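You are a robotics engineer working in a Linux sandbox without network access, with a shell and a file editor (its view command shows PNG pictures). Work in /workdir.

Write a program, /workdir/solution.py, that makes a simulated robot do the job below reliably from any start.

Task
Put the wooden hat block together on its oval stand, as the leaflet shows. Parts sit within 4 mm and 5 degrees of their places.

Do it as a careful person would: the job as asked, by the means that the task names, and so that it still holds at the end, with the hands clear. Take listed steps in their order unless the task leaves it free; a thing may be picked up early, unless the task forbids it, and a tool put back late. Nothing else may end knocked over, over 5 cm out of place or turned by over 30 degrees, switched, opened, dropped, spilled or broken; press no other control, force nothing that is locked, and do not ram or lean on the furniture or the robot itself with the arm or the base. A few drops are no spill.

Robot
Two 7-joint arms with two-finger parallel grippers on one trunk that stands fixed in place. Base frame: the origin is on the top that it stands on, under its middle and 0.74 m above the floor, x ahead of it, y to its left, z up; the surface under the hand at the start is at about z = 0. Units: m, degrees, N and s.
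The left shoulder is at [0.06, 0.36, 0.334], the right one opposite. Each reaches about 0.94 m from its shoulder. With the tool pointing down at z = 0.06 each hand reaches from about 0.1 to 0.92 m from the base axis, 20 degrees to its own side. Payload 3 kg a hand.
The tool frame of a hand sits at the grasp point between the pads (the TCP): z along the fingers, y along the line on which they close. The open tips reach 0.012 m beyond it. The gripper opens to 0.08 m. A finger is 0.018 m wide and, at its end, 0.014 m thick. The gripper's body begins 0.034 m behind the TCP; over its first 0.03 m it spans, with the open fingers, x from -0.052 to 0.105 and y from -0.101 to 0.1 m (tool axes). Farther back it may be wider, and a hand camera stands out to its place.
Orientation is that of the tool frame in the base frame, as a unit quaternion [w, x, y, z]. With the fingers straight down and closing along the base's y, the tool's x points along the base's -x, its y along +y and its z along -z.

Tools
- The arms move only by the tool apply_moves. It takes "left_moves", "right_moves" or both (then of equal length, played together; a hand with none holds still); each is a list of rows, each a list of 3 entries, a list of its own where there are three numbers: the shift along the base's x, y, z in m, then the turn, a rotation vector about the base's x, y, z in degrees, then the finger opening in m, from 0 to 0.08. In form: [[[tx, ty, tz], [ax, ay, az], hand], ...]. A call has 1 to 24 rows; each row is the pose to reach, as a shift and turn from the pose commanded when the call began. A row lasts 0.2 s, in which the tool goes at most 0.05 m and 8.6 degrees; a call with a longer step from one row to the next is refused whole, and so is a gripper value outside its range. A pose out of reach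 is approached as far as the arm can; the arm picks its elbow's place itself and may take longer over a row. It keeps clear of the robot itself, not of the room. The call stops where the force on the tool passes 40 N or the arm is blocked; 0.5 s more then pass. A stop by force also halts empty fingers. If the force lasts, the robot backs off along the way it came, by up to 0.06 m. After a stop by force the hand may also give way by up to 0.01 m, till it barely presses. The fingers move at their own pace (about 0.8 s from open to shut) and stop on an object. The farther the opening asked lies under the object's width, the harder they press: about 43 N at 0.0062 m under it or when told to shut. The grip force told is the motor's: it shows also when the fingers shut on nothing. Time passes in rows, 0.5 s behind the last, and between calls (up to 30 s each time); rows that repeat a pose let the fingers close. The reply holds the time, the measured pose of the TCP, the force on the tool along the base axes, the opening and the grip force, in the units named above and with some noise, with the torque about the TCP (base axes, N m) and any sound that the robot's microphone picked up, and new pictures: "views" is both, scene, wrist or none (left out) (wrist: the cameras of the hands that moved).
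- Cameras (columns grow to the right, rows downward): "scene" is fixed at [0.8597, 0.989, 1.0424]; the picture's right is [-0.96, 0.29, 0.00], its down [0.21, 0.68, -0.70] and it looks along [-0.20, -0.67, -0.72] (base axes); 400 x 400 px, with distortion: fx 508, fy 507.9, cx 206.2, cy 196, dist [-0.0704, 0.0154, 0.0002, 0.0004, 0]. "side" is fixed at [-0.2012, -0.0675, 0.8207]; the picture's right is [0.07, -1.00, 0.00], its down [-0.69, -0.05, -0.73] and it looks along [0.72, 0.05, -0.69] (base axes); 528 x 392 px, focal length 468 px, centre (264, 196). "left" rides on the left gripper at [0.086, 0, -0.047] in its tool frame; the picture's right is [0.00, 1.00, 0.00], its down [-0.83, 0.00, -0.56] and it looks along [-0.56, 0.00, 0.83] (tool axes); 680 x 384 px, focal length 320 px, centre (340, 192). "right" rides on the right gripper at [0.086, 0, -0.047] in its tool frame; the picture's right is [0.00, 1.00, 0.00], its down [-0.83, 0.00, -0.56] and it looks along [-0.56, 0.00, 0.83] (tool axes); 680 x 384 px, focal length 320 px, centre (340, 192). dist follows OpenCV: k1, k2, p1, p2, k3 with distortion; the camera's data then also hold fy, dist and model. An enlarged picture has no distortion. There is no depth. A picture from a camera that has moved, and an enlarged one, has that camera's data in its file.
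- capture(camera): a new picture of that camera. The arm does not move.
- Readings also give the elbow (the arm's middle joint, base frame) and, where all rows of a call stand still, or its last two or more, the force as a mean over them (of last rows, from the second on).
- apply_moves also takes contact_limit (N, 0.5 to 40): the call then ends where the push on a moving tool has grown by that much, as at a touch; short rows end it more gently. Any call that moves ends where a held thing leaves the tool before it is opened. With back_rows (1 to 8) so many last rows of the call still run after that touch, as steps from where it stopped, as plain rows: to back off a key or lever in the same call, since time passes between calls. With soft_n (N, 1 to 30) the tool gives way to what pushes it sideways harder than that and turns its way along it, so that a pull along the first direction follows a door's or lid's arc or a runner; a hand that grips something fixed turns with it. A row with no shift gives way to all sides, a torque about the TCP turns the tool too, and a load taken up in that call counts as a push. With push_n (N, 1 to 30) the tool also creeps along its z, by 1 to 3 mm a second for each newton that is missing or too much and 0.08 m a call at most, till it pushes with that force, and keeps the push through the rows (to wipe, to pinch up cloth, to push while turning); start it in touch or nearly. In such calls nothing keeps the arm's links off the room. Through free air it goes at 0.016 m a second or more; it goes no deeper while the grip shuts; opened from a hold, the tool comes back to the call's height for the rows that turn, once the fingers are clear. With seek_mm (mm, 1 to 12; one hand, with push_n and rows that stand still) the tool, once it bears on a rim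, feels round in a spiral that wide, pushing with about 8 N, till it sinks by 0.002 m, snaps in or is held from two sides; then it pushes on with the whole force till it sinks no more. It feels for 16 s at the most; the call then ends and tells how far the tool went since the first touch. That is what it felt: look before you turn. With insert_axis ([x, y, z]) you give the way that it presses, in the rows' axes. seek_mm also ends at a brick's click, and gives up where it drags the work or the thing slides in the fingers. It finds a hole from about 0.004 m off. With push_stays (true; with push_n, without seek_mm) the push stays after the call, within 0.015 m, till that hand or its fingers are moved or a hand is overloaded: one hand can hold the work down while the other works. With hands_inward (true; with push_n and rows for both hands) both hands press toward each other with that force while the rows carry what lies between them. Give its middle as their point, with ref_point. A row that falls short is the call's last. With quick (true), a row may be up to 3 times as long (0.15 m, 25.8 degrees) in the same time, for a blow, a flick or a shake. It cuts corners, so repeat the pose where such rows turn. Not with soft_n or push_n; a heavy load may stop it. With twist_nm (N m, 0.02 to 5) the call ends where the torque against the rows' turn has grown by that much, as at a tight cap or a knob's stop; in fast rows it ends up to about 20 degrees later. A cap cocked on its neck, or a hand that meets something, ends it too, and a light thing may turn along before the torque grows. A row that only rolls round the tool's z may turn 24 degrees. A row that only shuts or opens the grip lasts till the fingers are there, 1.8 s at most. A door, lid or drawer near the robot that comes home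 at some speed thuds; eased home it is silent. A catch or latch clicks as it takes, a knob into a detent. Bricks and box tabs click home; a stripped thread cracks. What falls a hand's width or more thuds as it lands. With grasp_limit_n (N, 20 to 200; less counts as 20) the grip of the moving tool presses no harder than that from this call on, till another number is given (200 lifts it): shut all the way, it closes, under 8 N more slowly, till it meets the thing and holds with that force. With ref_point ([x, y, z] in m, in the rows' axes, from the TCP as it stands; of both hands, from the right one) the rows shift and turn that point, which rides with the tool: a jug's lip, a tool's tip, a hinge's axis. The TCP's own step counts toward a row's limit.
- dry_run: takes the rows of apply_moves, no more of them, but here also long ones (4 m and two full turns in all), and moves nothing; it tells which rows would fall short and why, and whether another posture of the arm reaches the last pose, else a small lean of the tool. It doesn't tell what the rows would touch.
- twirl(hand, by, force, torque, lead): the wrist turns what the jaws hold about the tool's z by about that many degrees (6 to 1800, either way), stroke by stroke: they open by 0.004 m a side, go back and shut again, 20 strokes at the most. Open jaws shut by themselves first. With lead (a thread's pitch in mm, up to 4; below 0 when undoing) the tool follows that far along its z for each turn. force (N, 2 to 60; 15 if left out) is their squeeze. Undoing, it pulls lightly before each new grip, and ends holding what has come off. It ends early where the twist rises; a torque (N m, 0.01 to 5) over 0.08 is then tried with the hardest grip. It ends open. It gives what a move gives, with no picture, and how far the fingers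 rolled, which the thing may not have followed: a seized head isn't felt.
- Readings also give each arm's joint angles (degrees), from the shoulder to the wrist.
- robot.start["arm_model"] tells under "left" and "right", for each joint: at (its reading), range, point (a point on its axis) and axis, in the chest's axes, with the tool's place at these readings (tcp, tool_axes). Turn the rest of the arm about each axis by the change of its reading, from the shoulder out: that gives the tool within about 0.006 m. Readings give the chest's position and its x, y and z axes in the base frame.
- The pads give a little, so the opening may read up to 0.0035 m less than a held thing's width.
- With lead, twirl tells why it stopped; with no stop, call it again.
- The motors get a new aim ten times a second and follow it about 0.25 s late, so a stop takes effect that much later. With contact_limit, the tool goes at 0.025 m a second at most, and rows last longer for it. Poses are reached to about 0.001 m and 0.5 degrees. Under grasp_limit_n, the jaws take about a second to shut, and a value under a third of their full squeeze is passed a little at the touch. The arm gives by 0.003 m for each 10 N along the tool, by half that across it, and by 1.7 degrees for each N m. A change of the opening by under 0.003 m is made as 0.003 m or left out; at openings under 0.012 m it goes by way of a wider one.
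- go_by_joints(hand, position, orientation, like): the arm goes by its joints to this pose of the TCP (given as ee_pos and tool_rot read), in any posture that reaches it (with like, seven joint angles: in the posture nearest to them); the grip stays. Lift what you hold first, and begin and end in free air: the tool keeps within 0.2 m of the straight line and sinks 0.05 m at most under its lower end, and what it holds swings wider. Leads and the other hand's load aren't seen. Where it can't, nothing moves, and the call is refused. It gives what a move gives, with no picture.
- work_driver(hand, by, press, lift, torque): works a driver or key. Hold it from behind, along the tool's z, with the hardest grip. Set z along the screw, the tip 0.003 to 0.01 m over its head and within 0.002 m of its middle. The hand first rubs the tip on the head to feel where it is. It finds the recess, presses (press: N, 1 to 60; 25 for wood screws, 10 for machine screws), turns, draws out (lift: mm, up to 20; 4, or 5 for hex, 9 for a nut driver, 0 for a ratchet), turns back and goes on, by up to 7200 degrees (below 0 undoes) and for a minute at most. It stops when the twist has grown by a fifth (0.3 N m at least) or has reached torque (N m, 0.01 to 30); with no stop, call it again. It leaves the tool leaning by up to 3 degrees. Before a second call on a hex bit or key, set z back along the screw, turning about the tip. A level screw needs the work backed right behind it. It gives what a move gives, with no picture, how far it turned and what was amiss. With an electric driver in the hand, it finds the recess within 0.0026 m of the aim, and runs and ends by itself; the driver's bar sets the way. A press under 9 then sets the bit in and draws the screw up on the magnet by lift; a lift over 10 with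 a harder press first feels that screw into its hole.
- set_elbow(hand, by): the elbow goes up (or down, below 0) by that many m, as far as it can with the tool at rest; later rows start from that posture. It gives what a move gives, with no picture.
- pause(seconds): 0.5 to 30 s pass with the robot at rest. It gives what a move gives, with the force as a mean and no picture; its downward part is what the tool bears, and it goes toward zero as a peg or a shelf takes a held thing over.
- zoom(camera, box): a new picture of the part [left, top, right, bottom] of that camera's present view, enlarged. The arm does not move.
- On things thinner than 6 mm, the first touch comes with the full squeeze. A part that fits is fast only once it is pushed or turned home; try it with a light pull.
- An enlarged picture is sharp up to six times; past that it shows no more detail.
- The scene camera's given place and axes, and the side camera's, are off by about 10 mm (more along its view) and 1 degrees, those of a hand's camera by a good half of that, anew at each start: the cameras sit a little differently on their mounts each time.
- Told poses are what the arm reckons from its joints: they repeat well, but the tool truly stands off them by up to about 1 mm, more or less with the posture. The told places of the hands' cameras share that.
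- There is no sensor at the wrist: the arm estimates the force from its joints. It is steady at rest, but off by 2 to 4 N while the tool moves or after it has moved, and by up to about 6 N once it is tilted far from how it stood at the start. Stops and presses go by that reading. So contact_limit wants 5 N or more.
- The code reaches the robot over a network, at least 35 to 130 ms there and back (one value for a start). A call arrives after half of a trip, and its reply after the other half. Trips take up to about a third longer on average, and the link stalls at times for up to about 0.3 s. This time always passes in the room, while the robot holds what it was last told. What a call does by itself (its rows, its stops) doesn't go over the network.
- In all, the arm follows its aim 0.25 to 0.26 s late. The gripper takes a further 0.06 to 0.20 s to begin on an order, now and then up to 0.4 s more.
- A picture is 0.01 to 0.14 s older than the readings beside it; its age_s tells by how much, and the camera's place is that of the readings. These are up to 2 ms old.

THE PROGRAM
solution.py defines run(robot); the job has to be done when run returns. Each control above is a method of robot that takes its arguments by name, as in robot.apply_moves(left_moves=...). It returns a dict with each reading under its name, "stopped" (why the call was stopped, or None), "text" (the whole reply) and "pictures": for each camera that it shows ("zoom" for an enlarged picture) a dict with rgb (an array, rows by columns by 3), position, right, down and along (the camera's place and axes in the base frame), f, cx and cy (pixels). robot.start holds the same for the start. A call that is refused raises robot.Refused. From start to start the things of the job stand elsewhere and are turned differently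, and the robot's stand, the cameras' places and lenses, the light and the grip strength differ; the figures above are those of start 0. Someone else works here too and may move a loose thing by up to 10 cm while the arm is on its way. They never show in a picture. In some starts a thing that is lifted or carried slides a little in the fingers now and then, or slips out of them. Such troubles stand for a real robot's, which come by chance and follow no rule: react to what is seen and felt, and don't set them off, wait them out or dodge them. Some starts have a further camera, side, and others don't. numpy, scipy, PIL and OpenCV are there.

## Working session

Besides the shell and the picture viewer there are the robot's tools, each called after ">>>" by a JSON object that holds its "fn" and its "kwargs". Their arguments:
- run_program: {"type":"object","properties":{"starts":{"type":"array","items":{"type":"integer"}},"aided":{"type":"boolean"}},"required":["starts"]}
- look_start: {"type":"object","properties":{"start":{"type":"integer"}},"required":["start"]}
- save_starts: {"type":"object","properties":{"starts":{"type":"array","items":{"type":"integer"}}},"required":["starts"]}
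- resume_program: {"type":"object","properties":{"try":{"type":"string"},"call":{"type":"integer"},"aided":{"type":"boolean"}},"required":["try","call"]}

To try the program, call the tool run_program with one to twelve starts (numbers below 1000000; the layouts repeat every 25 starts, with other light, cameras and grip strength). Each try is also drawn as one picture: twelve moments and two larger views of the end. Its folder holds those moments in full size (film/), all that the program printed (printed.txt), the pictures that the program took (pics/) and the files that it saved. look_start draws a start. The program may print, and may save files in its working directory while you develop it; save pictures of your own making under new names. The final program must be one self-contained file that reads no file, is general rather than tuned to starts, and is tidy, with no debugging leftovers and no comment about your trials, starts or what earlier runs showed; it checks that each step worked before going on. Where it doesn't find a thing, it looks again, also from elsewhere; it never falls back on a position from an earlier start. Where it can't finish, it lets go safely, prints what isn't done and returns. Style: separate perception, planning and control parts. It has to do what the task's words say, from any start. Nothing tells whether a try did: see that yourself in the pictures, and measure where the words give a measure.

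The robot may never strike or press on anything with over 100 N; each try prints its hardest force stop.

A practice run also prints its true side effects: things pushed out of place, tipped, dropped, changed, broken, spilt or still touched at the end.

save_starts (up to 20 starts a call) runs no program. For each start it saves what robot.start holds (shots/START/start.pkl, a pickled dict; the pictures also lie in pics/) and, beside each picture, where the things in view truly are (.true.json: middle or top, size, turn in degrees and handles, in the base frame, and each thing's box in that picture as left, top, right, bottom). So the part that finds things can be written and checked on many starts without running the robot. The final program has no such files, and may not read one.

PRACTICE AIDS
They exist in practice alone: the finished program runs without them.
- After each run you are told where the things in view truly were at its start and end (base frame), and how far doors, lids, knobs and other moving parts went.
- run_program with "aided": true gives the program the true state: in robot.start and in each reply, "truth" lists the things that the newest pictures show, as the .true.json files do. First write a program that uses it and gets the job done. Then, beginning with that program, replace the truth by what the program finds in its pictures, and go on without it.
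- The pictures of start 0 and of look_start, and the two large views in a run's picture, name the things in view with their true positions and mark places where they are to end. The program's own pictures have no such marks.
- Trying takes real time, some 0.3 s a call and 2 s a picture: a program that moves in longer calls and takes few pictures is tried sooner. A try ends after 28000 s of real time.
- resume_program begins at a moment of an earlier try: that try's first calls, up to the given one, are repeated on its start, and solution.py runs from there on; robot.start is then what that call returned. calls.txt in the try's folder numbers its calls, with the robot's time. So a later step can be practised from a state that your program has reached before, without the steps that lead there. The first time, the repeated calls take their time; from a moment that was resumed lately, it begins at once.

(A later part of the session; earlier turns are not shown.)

```bash
cd /workdir; python -c "
import pickle,json,glob
import numpy as np
for s in range(25):
    d=pickle.load(open(f'shots/{s}/start.pkl','rb'))
    print('==',s,list(d['pictures']),d['left_ee_pos'],d['right_ee_pos'],d['chest position'], d['pictures']['scene']['position'], d['pictures']['scene']['rgb'].shape,d['pictures']['left']['rgb'].shape,d['pictures']['left']['f'])
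    T={}
    for f in glob.glob(f'shots/{s}/pics/*.true.json'):
        for t in json.load(open(f))['things']:
            T[(t['name'],tuple(t['centre']))]=t
    for k in sorted(T):
        t=T[k]; print('  ',t['name'],t['centre'],t['size'],t['yaw'],t['tilt'],t['foot_top_z'], {a:b for a,b in t.items() if a not in ('name','centre','size','yaw','tilt','foot_top_z','box')} or '')
"
```

```text
== 0 ['scene', 'right', 'left', 'side'] [0.57, 0.1924, 0.3201] [0.5774, -0.3016, 0.3074] [0.0, -0.0, 0.3339] [0.8597 0.989  1.0424] (400, 400, 3) (384, 680, 3) 320.4
   brim half [0.534, -0.258, 0.026] [0.132, 0.236, 0.03] -87.0 0 [0.011, 0.041] 
   brim half [0.579, -0.423, 0.026] [0.132, 0.236, 0.03] -84.0 0 [0.011, 0.041] 
   hat board [0.523, -0.05, 0.006] [0.82, 0.31, 0.011] 93.0 0 [0.0, 0.011] 
   key piece [0.654, 0.437, 0.025] [0.072, 0.05, 0.124] -38.0 90 [0.0, 0.05] 
   long crown piece [0.376, 0.165, 0.063] [0.169, 0.05, 0.104] 18.0 0 [0.011, 0.115] 
   long crown piece [0.517, 0.262, 0.063] [0.169, 0.05, 0.104] 98.0 0 [0.011, 0.115] 
   oval block stand [0.523, -0.05, 0.03] [0.274, 0.244, 0.037] 93.0 0 [0.011, 0.048] 
   short crown piece [0.599, 0.229, 0.063] [0.054, 0.05, 0.104] 90.0 0 [0.011, 0.115] 
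   short crown piece [0.658, 0.154, 0.063] [0.054, 0.05, 0.104] 157.0 0 [0.011, 0.115] 
== 1 ['scene', 'right', 'left', 'side'] [0.4958, 0.2409, 0.3267] [0.6101, -0.2194, 0.274] [0.0, 0.0001, 0.3339] [1.1285 0.7454 1.0698] (400, 400, 3) (384, 680, 3) 320.4
   brim half [0.463, -0.424, 0.026] [0.132, 0.236, 0.03] 74.0 0 [0.011, 0.041] 
   brim half [0.584, -0.243, 0.026] [0.132, 0.236, 0.03] -89.0 0 [0.011, 0.041] 
   hat board [0.528, -0.015, 0.006] [0.82, 0.31, 0.011] 91.0 0 [0.0, 0.011] 
   key piece [0.588, 0.351, 0.073] [0.072, 0.05, 0.124] -179.0 0 [0.011, 0.135] 
   leaflet [0.18, 0.066, 0.133] [0.42, 0.193, 0.265] 90.0 0 [0.0, 0.265] 
   long crown piece [0.319, 0.225, 0.025] [0.169, 0.05, 0.104] 91.0 90 [-0.006, 0.056] 
   long crown piece [0.511, 0.26, 0.063] [0.169, 0.05, 0.104] 89.0 0 [0.011, 0.115] 
   oval block stand [0.553, -0.012, 0.03] [0.274, 0.244, 0.037] 4.0 0 [0.011, 0.048] 
   short crown piece [0.611, 0.176, 0.063] [0.054, 0.05, 0.104] 95.0 0 [0.011, 0.115] 
   short crown piece [0.673, 0.254, 0.063] [0.054, 0.05, 0.104] -62.0 0 [0.011, 0.115] 
== 2 ['scene', 'right', 'left', 'side'] [0.5466, 0.3345, 0.2625] [0.6497, -0.2225, 0.3104] [-0.0, -0.0002, 0.334] [0.9604 0.4281 0.9322] (400, 400, 3) (384, 680, 3) 320.4
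   brim half [0.525, -0.179, 0.026] [0.132, 0.236, 0.03] -90.0 0 [0.011, 0.041] 
   brim half [0.572, -0.394, 0.025] [0.132, 0.236, 0.03] 111.0 5 [0.0, 0.05] 
   hat board [0.525, 0.03, 0.006] [0.82, 0.31, 0.011] 90.0 0 [0.0, 0.011] 
   key piece [0.662, 0.407, 0.073] [0.072, 0.05, 0.124] -81.0 0 [0.011, 0.135] 
   long crown piece [0.394, 0.27, 0.063] [0.169, 0.05, 0.104] -115.0 0 [0.011, 0.115] 
   long crown piece [0.51, 0.305, 0.063] [0.169, 0.05, 0.104] 88.0 0 [0.011, 0.115] 
   oval block stand [0.525, 0.03, 0.03] [0.274, 0.244, 0.037] 90.0 0 [0.011, 0.048] 
   short crown piece [0.615, 0.305, 0.063] [0.054, 0.05, 0.104] 87.0 0 [0.011, 0.115] 
   short crown piece [0.674, 0.218, 0.063] [0.054, 0.05, 0.104] 156.0 0 [0.011, 0.115] 
== 3 ['scene', 'right', 'left', 'side'] [0.5038, 0.1923, 0.3382] [0.4829, -0.2187, 0.3039] [0.0, -0.0003, 0.3339] [1.0105 0.6317 0.7354] (400, 400, 3) (384, 680, 3) 320.4
   brim half [0.454, -0.389, 0.026] [0.132, 0.236, 0.03] -100.0 0 [0.011, 0.041] 
   brim half [0.508, -0.218, 0.026] [0.132, 0.236, 0.03] -92.0 0 [0.011, 0.041] 
   hat board [0.516, -0.01, 0.006] [0.82, 0.31, 0.011] 88.0 0 [0.0, 0.011] 
   key piece [0.669, 0.414, 0.07] [0.072, 0.05, 0.124] 118.0 15 [-0.001, 0.141] 
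   leaflet [0.163, -0.005, 0.133] [0.42, 0.193, 0.265] 91.0 0 [0.0, 0.265] 
   long crown piece [0.328, 0.109, 0.056] [0.169, 0.05, 0.104] 81.0 8 [-0.004, 0.115] 
   long crown piece [0.457, 0.283, 0.063] [0.169, 0.05, 0.104] 178.0 0 [0.011, 0.115] 
   oval block stand [0.516, -0.01, 0.03] [0.274, 0.244, 0.037] 88.0 0 [0.011, 0.048] 
   short crown piece [0.63, 0.176, 0.063] [0.054, 0.05, 0.104] -28.0 0 [0.011, 0.115] 
   short crown piece [0.653, 0.278, 0.063] [0.054, 0.05, 0.104] 113.0 0 [0.011, 0.115] 
== 4 ['scene', 'right', 'left', 'side'] [0.5128, 0.2332, 0.301] [0.5878, -0.1862, 0.2564] [-0.0, -0.0001, 0.3339] [1.1224 0.4253 0.7701] (400, 400, 3) (384, 680, 3) 320.4
   brim half [0.527, -0.243, 0.026] [0.132, 0.236, 0.03] -91.0 0 [0.011, 0.041] 
   brim half [0.554, -0.398, 0.026] [0.132, 0.236, 0.03] 87.0 0 [0.011, 0.041] 
   hat board [0.531, -0.034, 0.006] [0.82, 0.31, 0.011] 89.0 0 [0.0, 0.011] 
   key piece [0.622, 0.362, 0.073] [0.072, 0.05, 0.124] 14.0 0 [0.011, 0.135] 
   long crown piece [0.386, 0.215, 0.063] [0.169, 0.05, 0.104] 71.0 0 [0.011, 0.115] 
   long crown piece [0.521, 0.241, 0.063] [0.169, 0.05, 0.104] 87.0 0 [0.011, 0.115] 
   oval block stand [0.531, -0.034, 0.03] [0.274, 0.244, 0.037] 89.0 0 [0.011, 0.048] 
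   short crown piece [0.651, 0.169, 0.063] [0.054, 0.05, 0.104] 93.0 0 [0.011, 0.115] 
   short crown piece [0.686, 0.262, 0.063] [0.054, 0.05, 0.104] -75.0 0 [0.011, 0.115] 
== 5 ['scene', 'right', 'left', 'side'] [0.5208, 0.2507, 0.2866] [0.618, -0.2436, 0.2655] [-0.0001, 0.0001, 0.3339] [1.0626 0.73   1.0471] (400, 400, 3) (384, 680, 3) 320.4
   brim half [0.52, -0.231, 0.026] [0.132, 0.236, 0.03] -93.0 0 [0.011, 0.041] 
   brim half [0.536, -0.408, 0.026] [0.132, 0.236, 0.03] -94.0 0 [0.011, 0.041] 
   hat board [0.53, -0.022, 0.006] [0.82, 0.31, 0.011] 87.0 0 [0.0, 0.011] 
   key piece [0.682, 0.341, 0.073] [0.072, 0.05, 0.124] -28.0 0 [0.011, 0.135] 
   long crown piece [0.391, 0.217, 0.063] [0.169, 0.05, 0.104] -42.0 0 [0.011, 0.115] 
   long crown piece [0.527, 0.253, 0.063] [0.169, 0.05, 0.104] 85.0 0 [0.011, 0.115] 
   oval block stand [0.53, -0.022, 0.03] [0.274, 0.244, 0.037] 87.0 0 [0.011, 0.048] 
   short crown piece [0.623, 0.164, 0.063] [0.054, 0.05, 0.104] 91.0 0 [0.011, 0.115] 
   short crown piece [0.632, 0.248, 0.063] [0.054, 0.05, 0.104] 84.0 0 [0.011, 0.115] 
== 6 ['scene', 'right', 'left', 'side'] [0.4403, 0.2821, 0.3471] [0.6326, -0.2126, 0.3069] [0.0001, -0.0, 0.3341] [1.1628 0.7872 0.9013] (400, 400, 3) (384, 680, 3) 320.4
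   brim half [0.483, -0.171, 0.026] [0.132, 0.236, 0.03] -89.0 0 [0.011, 0.041] 
   brim half [0.484, -0.297, 0.026] [0.132, 0.236, 0.03] -89.0 0 [0.011, 0.041] 
   hat board [0.48, 0.038, 0.006] [0.82, 0.31, 0.011] 91.0 0 [0.0, 0.011] 
   key piece [0.561, 0.399, 0.073] [0.072, 0.05, 0.124] -179.0 0 [0.011, 0.135] 
   long crown piece [0.312, 0.258, 0.062] [0.169, 0.05, 0.104] -150.0 7 [0.0, 0.125] 
   long crown piece [0.462, 0.313, 0.063] [0.169, 0.05, 0.104] 89.0 0 [0.011, 0.115] 
   oval block stand [0.48, 0.038, 0.03] [0.274, 0.244, 0.037] 91.0 0 [0.011, 0.048] 
   short crown piece [0.567, 0.314, 0.063] [0.054, 0.05, 0.104] 88.0 0 [0.011, 0.115] 
   short crown piece [0.629, 0.222, 0.063] [0.054, 0.05, 0.104] -169.0 0 [0.011, 0.115] 
== 7 ['scene', 'right', 'left', 'side'] [0.4737, 0.2687, 0.3161] [0.6258, -0.1155, 0.3132] [-0.0001, 0.0, 0.3341] [1.0543 0.6125 0.7891] (400, 400, 3) (384, 680, 3) 320.4
   brim half [0.529, -0.124, 0.026] [0.132, 0.236, 0.03] -90.0 0 [0.011, 0.041] 
   brim half [0.595, -0.327, 0.026] [0.132, 0.236, 0.03] 91.0 0 [0.011, 0.041] 
   hat board [0.531, 0.085, 0.006] [0.82, 0.31, 0.011] 90.0 0 [0.0, 0.011] 
   key piece [0.678, 0.474, 0.073] [0.072, 0.05, 0.124] -136.0 0 [0.011, 0.135] 
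   leaflet [0.215, -0.018, 0.133] [0.42, 0.193, 0.265] 86.0 0 [0.0, 0.265] 
   long crown piece [0.388, 0.349, 0.063] [0.169, 0.05, 0.104] 60.0 0 [0.011, 0.115] 
   long crown piece [0.518, 0.36, 0.063] [0.169, 0.05, 0.104] 88.0 0 [0.011, 0.115] 
   oval block stand [0.531, 0.085, 0.03] [0.274, 0.244, 0.037] 90.0 0 [0.011, 0.048] 
   short crown piece [0.618, 0.274, 0.063] [0.054, 0.05, 0.104] 94.0 0 [0.011, 0.115] 
   short crown piece [0.623, 0.359, 0.063] [0.054, 0.05, 0.104] 87.0 0 [0.011, 0.115] 
== 8 ['scene', 'right', 'left', 'side'] [0.4406, 0.2857, 0.341] [0.6685, -0.1368, 0.3429] [-0.0001, -0.0001, 0.3341] [1.0004 0.5541 0.9274] (400, 400, 3) (384, 680, 3) 320.4
   brim half [0.502, -0.33, 0.026] [0.132, 0.236, 0.03] 64.0 0 [0.011, 0.041] 
   brim half [0.507, -0.135, 0.026] [0.132, 0.236, 0.03] -91.0 0 [0.011, 0.041] 
   hat board [0.512, 0.073, 0.006] [0.82, 0.31, 0.011] 89.0 0 [0.0, 0.011] 
   key piece [0.591, 0.46, 0.073] [0.072, 0.05, 0.124] -103.0 0 [0.011, 0.135] 
   long crown piece [0.277, 0.379, 0.025] [0.169, 0.05, 0.104] 84.0 90 [-0.006, 0.056] 
   long crown piece [0.465, 0.392, 0.063] [0.169, 0.05, 0.104] 69.0 0 [0.011, 0.115] 
   oval block stand [0.512, 0.073, 0.03] [0.274, 0.244, 0.037] 89.0 0 [0.011, 0.048] 
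   short crown piece [0.602, 0.261, 0.063] [0.054, 0.05, 0.104] 93.0 0 [0.011, 0.115] 
   short crown piece [0.634, 0.349, 0.063] [0.054, 0.05, 0.104] 62.0 0 [0.011, 0.115] 
== 9 ['scene', 'right', 'left', 'side'] [0.4994, 0.2811, 0.2637] [0.6126, -0.1343, 0.2947] [0.0001, -0.0001, 0.3341] [0.7616 0.8801 0.7925] (400, 400, 3) (384, 680, 3) 320.4
   brim half [0.454, -0.339, 0.025] [0.132, 0.236, 0.03] 134.0 4 [0.0, 0.05] 
   brim half [0.506, -0.128, 0.026] [0.132, 0.236, 0.03] -93.0 0 [0.011, 0.041] 
   hat board [0.515, 0.08, 0.006] [0.82, 0.31, 0.011] 87.0 0 [0.0, 0.011] 
   key piece [0.574, 0.573, 0.025] [0.072, 0.05, 0.124] 166.0 90 [0.0, 0.05] 
   leaflet [0.183, 0.045, 0.133] [0.42, 0.193, 0.265] 83.0 0 [0.0, 0.265] 
   long crown piece [0.401, 0.352, 0.063] [0.169, 0.05, 0.104] -123.0 0 [0.011, 0.115] 
   long crown piece [0.512, 0.355, 0.063] [0.169, 0.05, 0.104] 85.0 0 [0.011, 0.115] 
   oval block stand [0.515, 0.08, 0.03] [0.274, 0.244, 0.037] 87.0 0 [0.011, 0.048] 
   short crown piece [0.617, 0.351, 0.063] [0.054, 0.05, 0.104] 84.0 0 [0.011, 0.115] 
   short crown piece [0.662, 0.273, 0.063] [0.054, 0.05, 0.104] 66.0 0 [0.011, 0.115] 
== 10 ['scene', 'right', 'left', 'side'] [0.5203, 0.2736, 0.3234] [0.5777, -0.1831, 0.2607] [-0.0001, -0.0001, 0.334] [1.2335 1.0298 1.2689] (400, 400, 3) (384, 680, 3) 320.4
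   brim half [0.414, -0.419, 0.026] [0.132, 0.236, 0.03] 98.0 0 [0.011, 0.041] 
   brim half [0.5, -0.236, 0.026] [0.132, 0.236, 0.03] -94.0 0 [0.011, 0.041] 
   hat board [0.513, -0.028, 0.006] [0.82, 0.31, 0.011] 86.0 0 [0.0, 0.011] 
   key piece [0.603, 0.357, 0.073] [0.072, 0.05, 0.124] -76.0 0 [0.011, 0.135] 
   long crown piece [0.433, 0.29, 0.063] [0.169, 0.05, 0.104] -85.0 0 [0.011, 0.115] 
   long crown piece [0.516, 0.247, 0.063] [0.169, 0.05, 0.104] 84.0 0 [0.011, 0.115] 
   oval block stand [0.513, -0.028, 0.03] [0.274, 0.244, 0.037] 86.0 0 [0.011, 0.048] 
   short crown piece [0.61, 0.156, 0.063] [0.054, 0.05, 0.104] 90.0 0 [0.011, 0.115] 
   short crown piece [0.621, 0.24, 0.063] [0.054, 0.05, 0.104] 83.0 0 [0.011, 0.115] 
== 11 ['scene', 'right', 'left', 'side'] [0.534, 0.3228, 0.3178] [0.5498, -0.1471, 0.2972] [-0.0, 0.0, 0.3339] [1.1663 0.5605 0.6842] (400, 400, 3) (384, 680, 3) 320.4
   brim half [0.511, -0.363, 0.026] [0.132, 0.236, 0.03] 78.0 0 [0.011, 0.041] 
   brim half [0.518, -0.195, 0.026] [0.132, 0.236, 0.03] -91.0 0 [0.011, 0.041] 
   hat board [0.522, 0.014, 0.006] [0.82, 0.31, 0.011] 89.0 0 [0.0, 0.011] 
   key piece [0.644, 0.416, 0.073] [0.072, 0.05, 0.124] -156.0 0 [0.011, 0.135] 
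   leaflet [0.23, -0.026, 0.133] [0.42, 0.193, 0.265] 91.0 0 [0.0, 0.265] 
   long crown piece [0.359, 0.285, 0.062] [0.169, 0.05, 0.104] -50.0 8 [0.0, 0.124] 
   long crown piece [0.513, 0.289, 0.063] [0.169, 0.05, 0.104] 87.0 0 [0.011, 0.115] 
   oval block stand [0.522, 0.014, 0.03] [0.274, 0.244, 0.037] 89.0 0 [0.011, 0.048] 
   short crown piece [0.597, 0.231, 0.063] [0.054, 0.05, 0.104] 79.0 0 [0.011, 0.115] 
   short crown piece [0.679, 0.281, 0.063] [0.054, 0.05, 0.104] -145.0 0 [0.011, 0.115] 
== 12 ['scene', 'right', 'left', 'side'] [0.534, 0.4052, 0.3351] [0.6207, -0.0743, 0.2668] [-0.0001, 0.0001, 0.3341] [1.0485 0.6763 0.7432] (400, 400, 3) (384, 680, 3) 320.4
   brim half [0.521, -0.128, 0.026] [0.132, 0.236, 0.03] -91.0 0 [0.011, 0.041] 
   brim half [0.564, -0.331, 0.026] [0.132, 0.236, 0.03] -78.0 10 [-0.004, 0.056] 
   hat board [0.524, 0.081, 0.006] [0.82, 0.31, 0.011] 89.0 0 [0.0, 0.011] 
   key piece [0.649, 0.484, 0.073] [0.072, 0.05, 0.124] 140.0 0 [0.011, 0.135] 
   long crown piece [0.357, 0.396, 0.061] [0.169, 0.05, 0.104] -133.0 8 [0.0, 0.123] 
   long crown piece [0.485, 0.392, 0.063] [0.169, 0.05, 0.104] -90.0 0 [0.011, 0.115] 
   oval block stand [0.524, 0.081, 0.03] [0.274, 0.244, 0.037] 89.0 0 [0.011, 0.048] 
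   short crown piece [0.618, 0.355, 0.063] [0.054, 0.05, 0.104] 86.0 0 [0.011, 0.115] 
   short crown piece [0.65, 0.281, 0.063] [0.054, 0.05, 0.104] 168.0 0 [0.011, 0.115] 
== 13 ['scene', 'right', 'left', 'side'] [0.6416, 0.1991, 0.2613] [0.5264, -0.3725, 0.2645] [-0.0, 0.0001, 0.3341] [1.4467 0.7815 1.3108] (400, 400, 3) (384, 680, 3) 320.4
   brim half [0.518, -0.537, 0.025] [0.132, 0.236, 0.03] 36.0 4 [0.0, 0.05] 
   brim half [0.525, -0.323, 0.026] [0.132, 0.236, 0.03] -89.0 0 [0.011, 0.041] 
   hat board [0.522, -0.115, 0.006] [0.82, 0.31, 0.011] 91.0 0 [0.0, 0.011] 
   key piece [0.662, 0.252, 0.073] [0.072, 0.05, 0.124] 88.0 0 [0.011, 0.135] 
   long crown piece [0.377, 0.196, 0.063] [0.169, 0.05, 0.104] 117.0 0 [0.011, 0.115] 
   long crown piece [0.503, 0.16, 0.063] [0.169, 0.05, 0.104] 89.0 0 [0.011, 0.115] 
   oval block stand [0.522, -0.115, 0.03] [0.274, 0.244, 0.037] 91.0 0 [0.011, 0.048] 
   short crown piece [0.608, 0.161, 0.063] [0.054, 0.05, 0.104] 88.0 0 [0.011, 0.115] 
   short crown piece [0.659, 0.076, 0.063] [0.054, 0.05, 0.104] -81.0 0 [0.011, 0.115] 
== 14 ['scene', 'right', 'left', 'side'] [0.4944, 0.4002, 0.2792] [0.5774, -0.0716, 0.2595] [0.0001, -0.0001, 0.334] [0.9658 0.6762 0.7682] (400, 400, 3) (384, 680, 3) 320.4
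   brim half [0.524, -0.332, 0.026] [0.132, 0.236, 0.03] -73.0 0 [0.011, 0.041] 
   brim half [0.525, -0.135, 0.026] [0.132, 0.236, 0.03] -89.0 0 [0.011, 0.041] 
   hat board [0.523, 0.074, 0.006] [0.82, 0.31, 0.011] 91.0 0 [0.0, 0.011] 
   key piece [0.61, 0.464, 0.073] [0.072, 0.05, 0.124] -107.0 0 [0.011, 0.135] 
   leaflet [0.209, -0.039, 0.133] [0.42, 0.193, 0.265] 98.0 0 [0.0, 0.265] 
   long crown piece [0.375, 0.351, 0.063] [0.169, 0.05, 0.104] -9.0 0 [0.011, 0.115] 
   long crown piece [0.506, 0.348, 0.063] [0.169, 0.05, 0.104] 89.0 0 [0.011, 0.115] 
   oval block stand [0.523, 0.074, 0.03] [0.274, 0.244, 0.037] 91.0 0 [0.011, 0.048] 
   short crown piece [0.607, 0.264, 0.063] [0.054, 0.05, 0.104] 95.0 0 [0.011, 0.115] 
   short crown piece [0.657, 0.37, 0.063] [0.054, 0.05, 0.104] 2.0 0 [0.011, 0.115] 
== 15 ['scene', 'right', 'left', 'side'] [0.5567, 0.2373, 0.2888] [0.6944, -0.3599, 0.2888] [-0.0, -0.0001, 0.3341] [ 0.9462 -0.374   0.9423] (400, 400, 3) (384, 680, 3) 320.4
   black heel tip [1.025, -0.409, 0.005] [0.048, 0.047, 0.009] 129.0 0 [0.0, 0.009] 
   brim half [0.581, -0.159, 0.026] [0.132, 0.236, 0.03] -47.0 0 [0.011, 0.041] 
   brim half [0.757, -0.267, 0.026] [0.132, 0.236, 0.03] 114.0 0 [0.011, 0.041] 
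   hat board [0.439, -0.007, 0.006] [0.82, 0.31, 0.011] 133.0 0 [0.0, 0.011] 
   key piece [0.267, 0.376, 0.073] [0.072, 0.05, 0.124] -25.0 0 [0.011, 0.135] 
   long crown piece [0.164, 0.086, 0.063] [0.169, 0.05, 0.104] -24.0 0 [0.011, 0.115] 
   long crown piece [0.24, 0.184, 0.063] [0.169, 0.05, 0.104] 131.0 0 [0.011, 0.115] 
   oval block stand [0.439, -0.007, 0.03] [0.274, 0.244, 0.037] 133.0 0 [0.011, 0.048] 
   short crown piece [0.346, 0.292, 0.063] [0.054, 0.05, 0.104] -98.0 0 [0.011, 0.115] 
   short crown piece [0.412, 0.245, 0.063] [0.054, 0.05, 0.104] -53.0 0 [0.011, 0.115] 
   yellow scrap tray [0.944, -0.548, 0.013] [0.13, 0.17, 0.025] 135.0 0 [0.0, 0.025] 
== 16 ['scene', 'right', 'left', 'side'] [0.5373, 0.3108, 0.3359] [0.5689, -0.0615, 0.3471] [0.0, -0.0001, 0.3339] [1.4949 1.2951 1.0895] (400, 400, 3) (384, 680, 3) 320.4
   brim half [0.536, -0.133, 0.026] [0.132, 0.236, 0.03] -89.0 0 [0.011, 0.041] 
   brim half [0.538, -0.259, 0.026] [0.132, 0.236, 0.03] -89.0 0 [0.011, 0.041] 
   hat board [0.533, 0.076, 0.006] [0.82, 0.31, 0.011] 91.0 0 [0.0, 0.011] 
   key piece [0.561, 0.588, 0.025] [0.072, 0.05, 0.124] 178.0 90 [0.0, 0.05] 
   leaflet [0.207, -0.024, 0.133] [0.42, 0.193, 0.265] 83.0 0 [0.0, 0.265] 
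   long crown piece [0.351, 0.337, 0.061] [0.169, 0.05, 0.104] -177.0 6 [0.0, 0.122] 
   long crown piece [0.515, 0.351, 0.063] [0.169, 0.05, 0.104] 89.0 0 [0.011, 0.115] 
   oval block stand [0.533, 0.076, 0.03] [0.274, 0.244, 0.037] 91.0 0 [0.011, 0.048] 
   short crown piece [0.587, 0.313, 0.063] [0.054, 0.05, 0.104] 172.0 0 [0.011, 0.115] 
   short crown piece [0.672, 0.367, 0.063] [0.054, 0.05, 0.104] -119.0 0 [0.011, 0.115] 
== 17 ['scene', 'right', 'left', 'side'] [0.5452, 0.2083, 0.3068] [0.6243, -0.2865, 0.3105] [-0.0001, -0.0001, 0.3339] [ 0.882  -1.0215  0.8501] (400, 400, 3) (384, 680, 3) 320.4
   brim half [0.487, -0.366, 0.026] [0.132, 0.236, 0.03] -94.0 0 [0.011, 0.041] 
   brim half [0.496, -0.241, 0.026] [0.132, 0.236, 0.03] -94.0 0 [0.011, 0.041] 
   hat board [0.51, -0.033, 0.006] [0.82, 0.31, 0.011] 86.0 0 [0.0, 0.011] 
   key piece [0.638, 0.349, 0.073] [0.072, 0.05, 0.124] 69.0 0 [0.011, 0.135] 
   long crown piece [0.327, 0.119, 0.052] [0.169, 0.05, 0.104] -108.0 0 [0.0, 0.104] 
   long crown piece [0.514, 0.243, 0.063] [0.169, 0.05, 0.104] 84.0 0 [0.011, 0.115] 
   oval block stand [0.536, -0.034, 0.03] [0.274, 0.244, 0.037] -5.0 0 [0.011, 0.048] 
   short crown piece [0.619, 0.235, 0.063] [0.054, 0.05, 0.104] 83.0 0 [0.011, 0.115] 
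   short crown piece [0.648, 0.156, 0.063] [0.054, 0.05, 0.104] -118.0 0 [0.011, 0.115] 
== 18 ['scene', 'right', 'left', 'side'] [0.5234, 0.4208, 0.2855] [0.5928, -0.1453, 0.3549] [-0.0001, -0.0001, 0.3339] [0.8955 0.6592 0.8087] (400, 400, 3) (384, 680, 3) 320.4
   brim half [0.456, -0.298, 0.026] [0.132, 0.236, 0.03] -90.0 0 [0.011, 0.041] 
   brim half [0.511, -0.13, 0.026] [0.132, 0.236, 0.03] -91.0 0 [0.011, 0.041] 
   hat board [0.514, 0.078, 0.006] [0.82, 0.31, 0.011] 89.0 0 [0.0, 0.011] 
   key piece [0.604, 0.48, 0.073] [0.072, 0.05, 0.124] -37.0 0 [0.011, 0.135] 
   long crown piece [0.382, 0.319, 0.063] [0.169, 0.05, 0.104] 76.0 0 [0.011, 0.115] 
   long crown piece [0.502, 0.353, 0.063] [0.169, 0.05, 0.104] 87.0 0 [0.011, 0.115] 
   oval block stand [0.514, 0.078, 0.03] [0.274, 0.244, 0.037] 89.0 0 [0.011, 0.048] 
   short crown piece [0.601, 0.267, 0.063] [0.054, 0.05, 0.104] 93.0 0 [0.011, 0.115] 
   short crown piece [0.607, 0.352, 0.063] [0.054, 0.05, 0.104] 86.0 0 [0.011, 0.115] 
== 19 ['scene', 'right', 'left', 'side'] [0.4618, 0.3106, 0.3589] [0.51, -0.1189, 0.3499] [0.0001, -0.0, 0.3339] [0.93   0.7186 0.8688] (400, 400, 3) (384, 680, 3) 320.4
   brim half [0.535, -0.139, 0.026] [0.132, 0.236, 0.03] -89.0 0 [0.011, 0.041] 
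   brim half [0.536, -0.265, 0.026] [0.132, 0.236, 0.03] -89.0 0 [0.011, 0.041] 
   hat board [0.532, 0.07, 0.006] [0.82, 0.31, 0.011] 91.0 0 [0.0, 0.011] 
   key piece [0.586, 0.56, 0.025] [0.072, 0.05, 0.124] -35.0 90 [0.0, 0.05] 
   leaflet [0.167, 0.002, 0.133] [0.42, 0.193, 0.265] 89.0 0 [0.0, 0.265] 
   long crown piece [0.393, 0.331, 0.063] [0.169, 0.05, 0.104] 42.0 0 [0.011, 0.115] 
   long crown piece [0.514, 0.345, 0.063] [0.169, 0.05, 0.104] 89.0 0 [0.011, 0.115] 
   oval block stand [0.532, 0.07, 0.03] [0.274, 0.244, 0.037] 91.0 0 [0.011, 0.048] 
   short crown piece [0.646, 0.357, 0.063] [0.054, 0.05, 0.104] -101.0 0 [0.011, 0.115] 
   short crown piece [0.648, 0.274, 0.063] [0.054, 0.05, 0.104] -61.0 0 [0.011, 0.115] 
== 20 ['scene', 'right', 'left', 'side'] [0.5091, 0.2639, 0.3167] [0.523, -0.1541, 0.3465] [0.0001, -0.0, 0.3341] [1.0187 0.6331 0.6384] (400, 400, 3) (384, 680, 3) 320.4
   brim half [0.508, -0.405, 0.026] [0.132, 0.236, 0.03] 77.0 0 [0.011, 0.041] 
   brim half [0.543, -0.233, 0.026] [0.132, 0.236, 0.03] -91.0 0 [0.011, 0.041] 
   hat board [0.545, -0.024, 0.006] [0.82, 0.31, 0.011] 89.0 0 [0.0, 0.011] 
   key piece [0.656, 0.335, 0.073] [0.072, 0.05, 0.124] 74.0 0 [0.011, 0.135] 
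   long crown piece [0.413, 0.292, 0.063] [0.169, 0.05, 0.104] 75.0 0 [0.011, 0.115] 
   long crown piece [0.532, 0.251, 0.063] [0.169, 0.05, 0.104] 87.0 0 [0.011, 0.115] 
   oval block stand [0.545, -0.024, 0.03] [0.274, 0.244, 0.037] 89.0 0 [0.011, 0.048] 
   short crown piece [0.632, 0.165, 0.063] [0.054, 0.05, 0.104] 93.0 0 [0.011, 0.115] 
   short crown piece [0.637, 0.25, 0.063] [0.054, 0.05, 0.104] 86.0 0 [0.011, 0.115] 
== 21 ['scene', 'right', 'left', 'side'] [0.5389, 0.2351, 0.337] [0.5547, -0.2269, 0.3183] [0.0, 0.0001, 0.3339] [ 1.1063 -0.9502  0.9092] (400, 400, 3) (384, 680, 3) 320.4
   brim half [0.543, -0.422, 0.026] [0.132, 0.236, 0.03] -90.0 0 [0.011, 0.041] 
   brim half [0.544, -0.296, 0.026] [0.132, 0.236, 0.03] -90.0 0 [0.011, 0.041] 
   hat board [0.544, -0.088, 0.006] [0.82, 0.31, 0.011] 90.0 0 [0.0, 0.011] 
   key piece [0.538, 0.391, 0.025] [0.072, 0.05, 0.124] -3.0 90 [0.0, 0.05] 
   long crown piece [0.408, 0.215, 0.063] [0.169, 0.05, 0.104] 120.0 0 [0.011, 0.115] 
   long crown piece [0.529, 0.187, 0.063] [0.169, 0.05, 0.104] 88.0 0 [0.011, 0.115] 
   oval block stand [0.544, -0.088, 0.03] [0.274, 0.244, 0.037] 90.0 0 [0.011, 0.048] 
   short crown piece [0.632, 0.22, 0.063] [0.054, 0.05, 0.104] 30.0 0 [0.011, 0.115] 
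   short crown piece [0.654, 0.111, 0.063] [0.054, 0.05, 0.104] -173.0 0 [0.011, 0.115] 
== 22 ['scene', 'right', 'left', 'side'] [0.5488, 0.4319, 0.3116] [0.5701, -0.1628, 0.3409] [0.0001, 0.0001, 0.3339] [0.9833 0.6201 0.8143] (400, 400, 3) (384, 680, 3) 320.4
   brim half [0.486, -0.138, 0.026] [0.132, 0.236, 0.03] -89.0 0 [0.011, 0.041] 
   brim half [0.489, -0.264, 0.026] [0.132, 0.236, 0.03] -89.0 0 [0.011, 0.041] 
   hat board [0.481, 0.071, 0.006] [0.82, 0.31, 0.011] 91.0 0 [0.0, 0.011] 
   key piece [0.571, 0.45, 0.073] [0.072, 0.05, 0.124] -43.0 0 [0.011, 0.135] 
   long crown piece [0.327, 0.36, 0.063] [0.169, 0.05, 0.104] -48.0 0 [0.011, 0.115] 
   long crown piece [0.46, 0.345, 0.063] [0.169, 0.05, 0.104] 89.0 0 [0.011, 0.115] 
   oval block stand [0.481, 0.071, 0.03] [0.274, 0.244, 0.037] 91.0 0 [0.011, 0.048] 
   short crown piece [0.54, 0.265, 0.063] [0.054, 0.05, 0.104] 92.0 0 [0.011, 0.115] 
   short crown piece [0.631, 0.27, 0.063] [0.054, 0.05, 0.104] -68.0 0 [0.011, 0.115] 
== 23 ['scene', 'right', 'left', 'side'] [0.5043, 0.2091, 0.2689] [0.6265, -0.2683, 0.3565] [0.0001, -0.0001, 0.3339] [1.2042 0.4321 0.6596] (400, 400, 3) (384, 680, 3) 320.4
   brim half [0.515, -0.366, 0.026] [0.132, 0.236, 0.03] -91.0 0 [0.011, 0.041] 
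   brim half [0.517, -0.24, 0.026] [0.132, 0.236, 0.03] -91.0 0 [0.011, 0.041] 
   hat board [0.519, -0.031, 0.006] [0.82, 0.31, 0.011] 89.0 0 [0.0, 0.011] 
   key piece [0.644, 0.368, 0.073] [0.072, 0.05, 0.124] 24.0 0 [0.011, 0.135] 
   leaflet [0.191, -0.046, 0.133] [0.42, 0.193, 0.265] 81.0 0 [0.0, 0.265] 
   long crown piece [0.354, 0.28, 0.062] [0.169, 0.05, 0.104] -20.0 7 [0.0, 0.124] 
   long crown piece [0.508, 0.244, 0.063] [0.169, 0.05, 0.104] 87.0 0 [0.011, 0.115] 
   oval block stand [0.519, -0.031, 0.03] [0.274, 0.244, 0.037] 89.0 0 [0.011, 0.048] 
   short crown piece [0.628, 0.272, 0.063] [0.054, 0.05, 0.104] -74.0 0 [0.011, 0.115] 
   short crown piece [0.668, 0.189, 0.063] [0.054, 0.05, 0.104] -144.0 0 [0.011, 0.115] 
== 24 ['scene', 'right', 'left', 'side'] [0.4876, 0.3479, 0.3568] [0.5896, -0.1087, 0.3187] [-0.0, -0.0002, 0.3341] [1.2767 0.7175 0.8857] (400, 400, 3) (384, 680, 3) 320.4
   brim half [0.47, -0.313, 0.026] [0.132, 0.236, 0.03] -91.0 0 [0.011, 0.041] 
   brim half [0.471, -0.187, 0.026] [0.132, 0.236, 0.03] -91.0 0 [0.011, 0.041] 
   hat board [0.474, 0.022, 0.006] [0.82, 0.31, 0.011] 89.0 0 [0.0, 0.011] 
   key piece [0.585, 0.387, 0.073] [0.072, 0.05, 0.124] 31.0 0 [0.011, 0.135] 
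   long crown piece [0.355, 0.301, 0.063] [0.169, 0.05, 0.104] -87.0 0 [0.011, 0.115] 
   long crown piece [0.443, 0.341, 0.063] [0.169, 0.05, 0.104] -95.0 0 [0.011, 0.115] 
   oval block stand [0.474, 0.022, 0.03] [0.274, 0.244, 0.037] 89.0 0 [0.011, 0.048] 
   short crown piece [0.568, 0.295, 0.063] [0.054, 0.05, 0.104] 86.0 0 [0.011, 0.115] 
   short crown piece [0.603, 0.206, 0.063] [0.054, 0.05, 0.104] -20.0 0 [0.011, 0.115] 
```

```bash
cd /workdir; mkdir -p v; python -c "
import pickle,cv2
import numpy as np
from PIL import Image
for cam in ['scene','side']:
  for part in range(2):
    ims=[]
    for s in range(part*12,part*12+13):
        d=pickle.load(open(f'shots/{s}/start.pkl','rb'))
        im=d['pictures'][cam]['rgb'].copy()
        im=cv2.resize(im,(440,400) if cam=='scene' else (528,392))
        cv2.putText(im,str(s),(5,25),0,0.8,(255,0,0),2)
        ims.append(im)
    ims=ims[:12] if part==0 else ims[1:]
    W=4 if cam=='scene' else 3
    Image.fromarray(np.vstack([np.hstack(ims[i:i+W]) for i in range(0,12,W)])).save(f'v/m_{cam}{part}.png')
"
```

```text
(no output)
```

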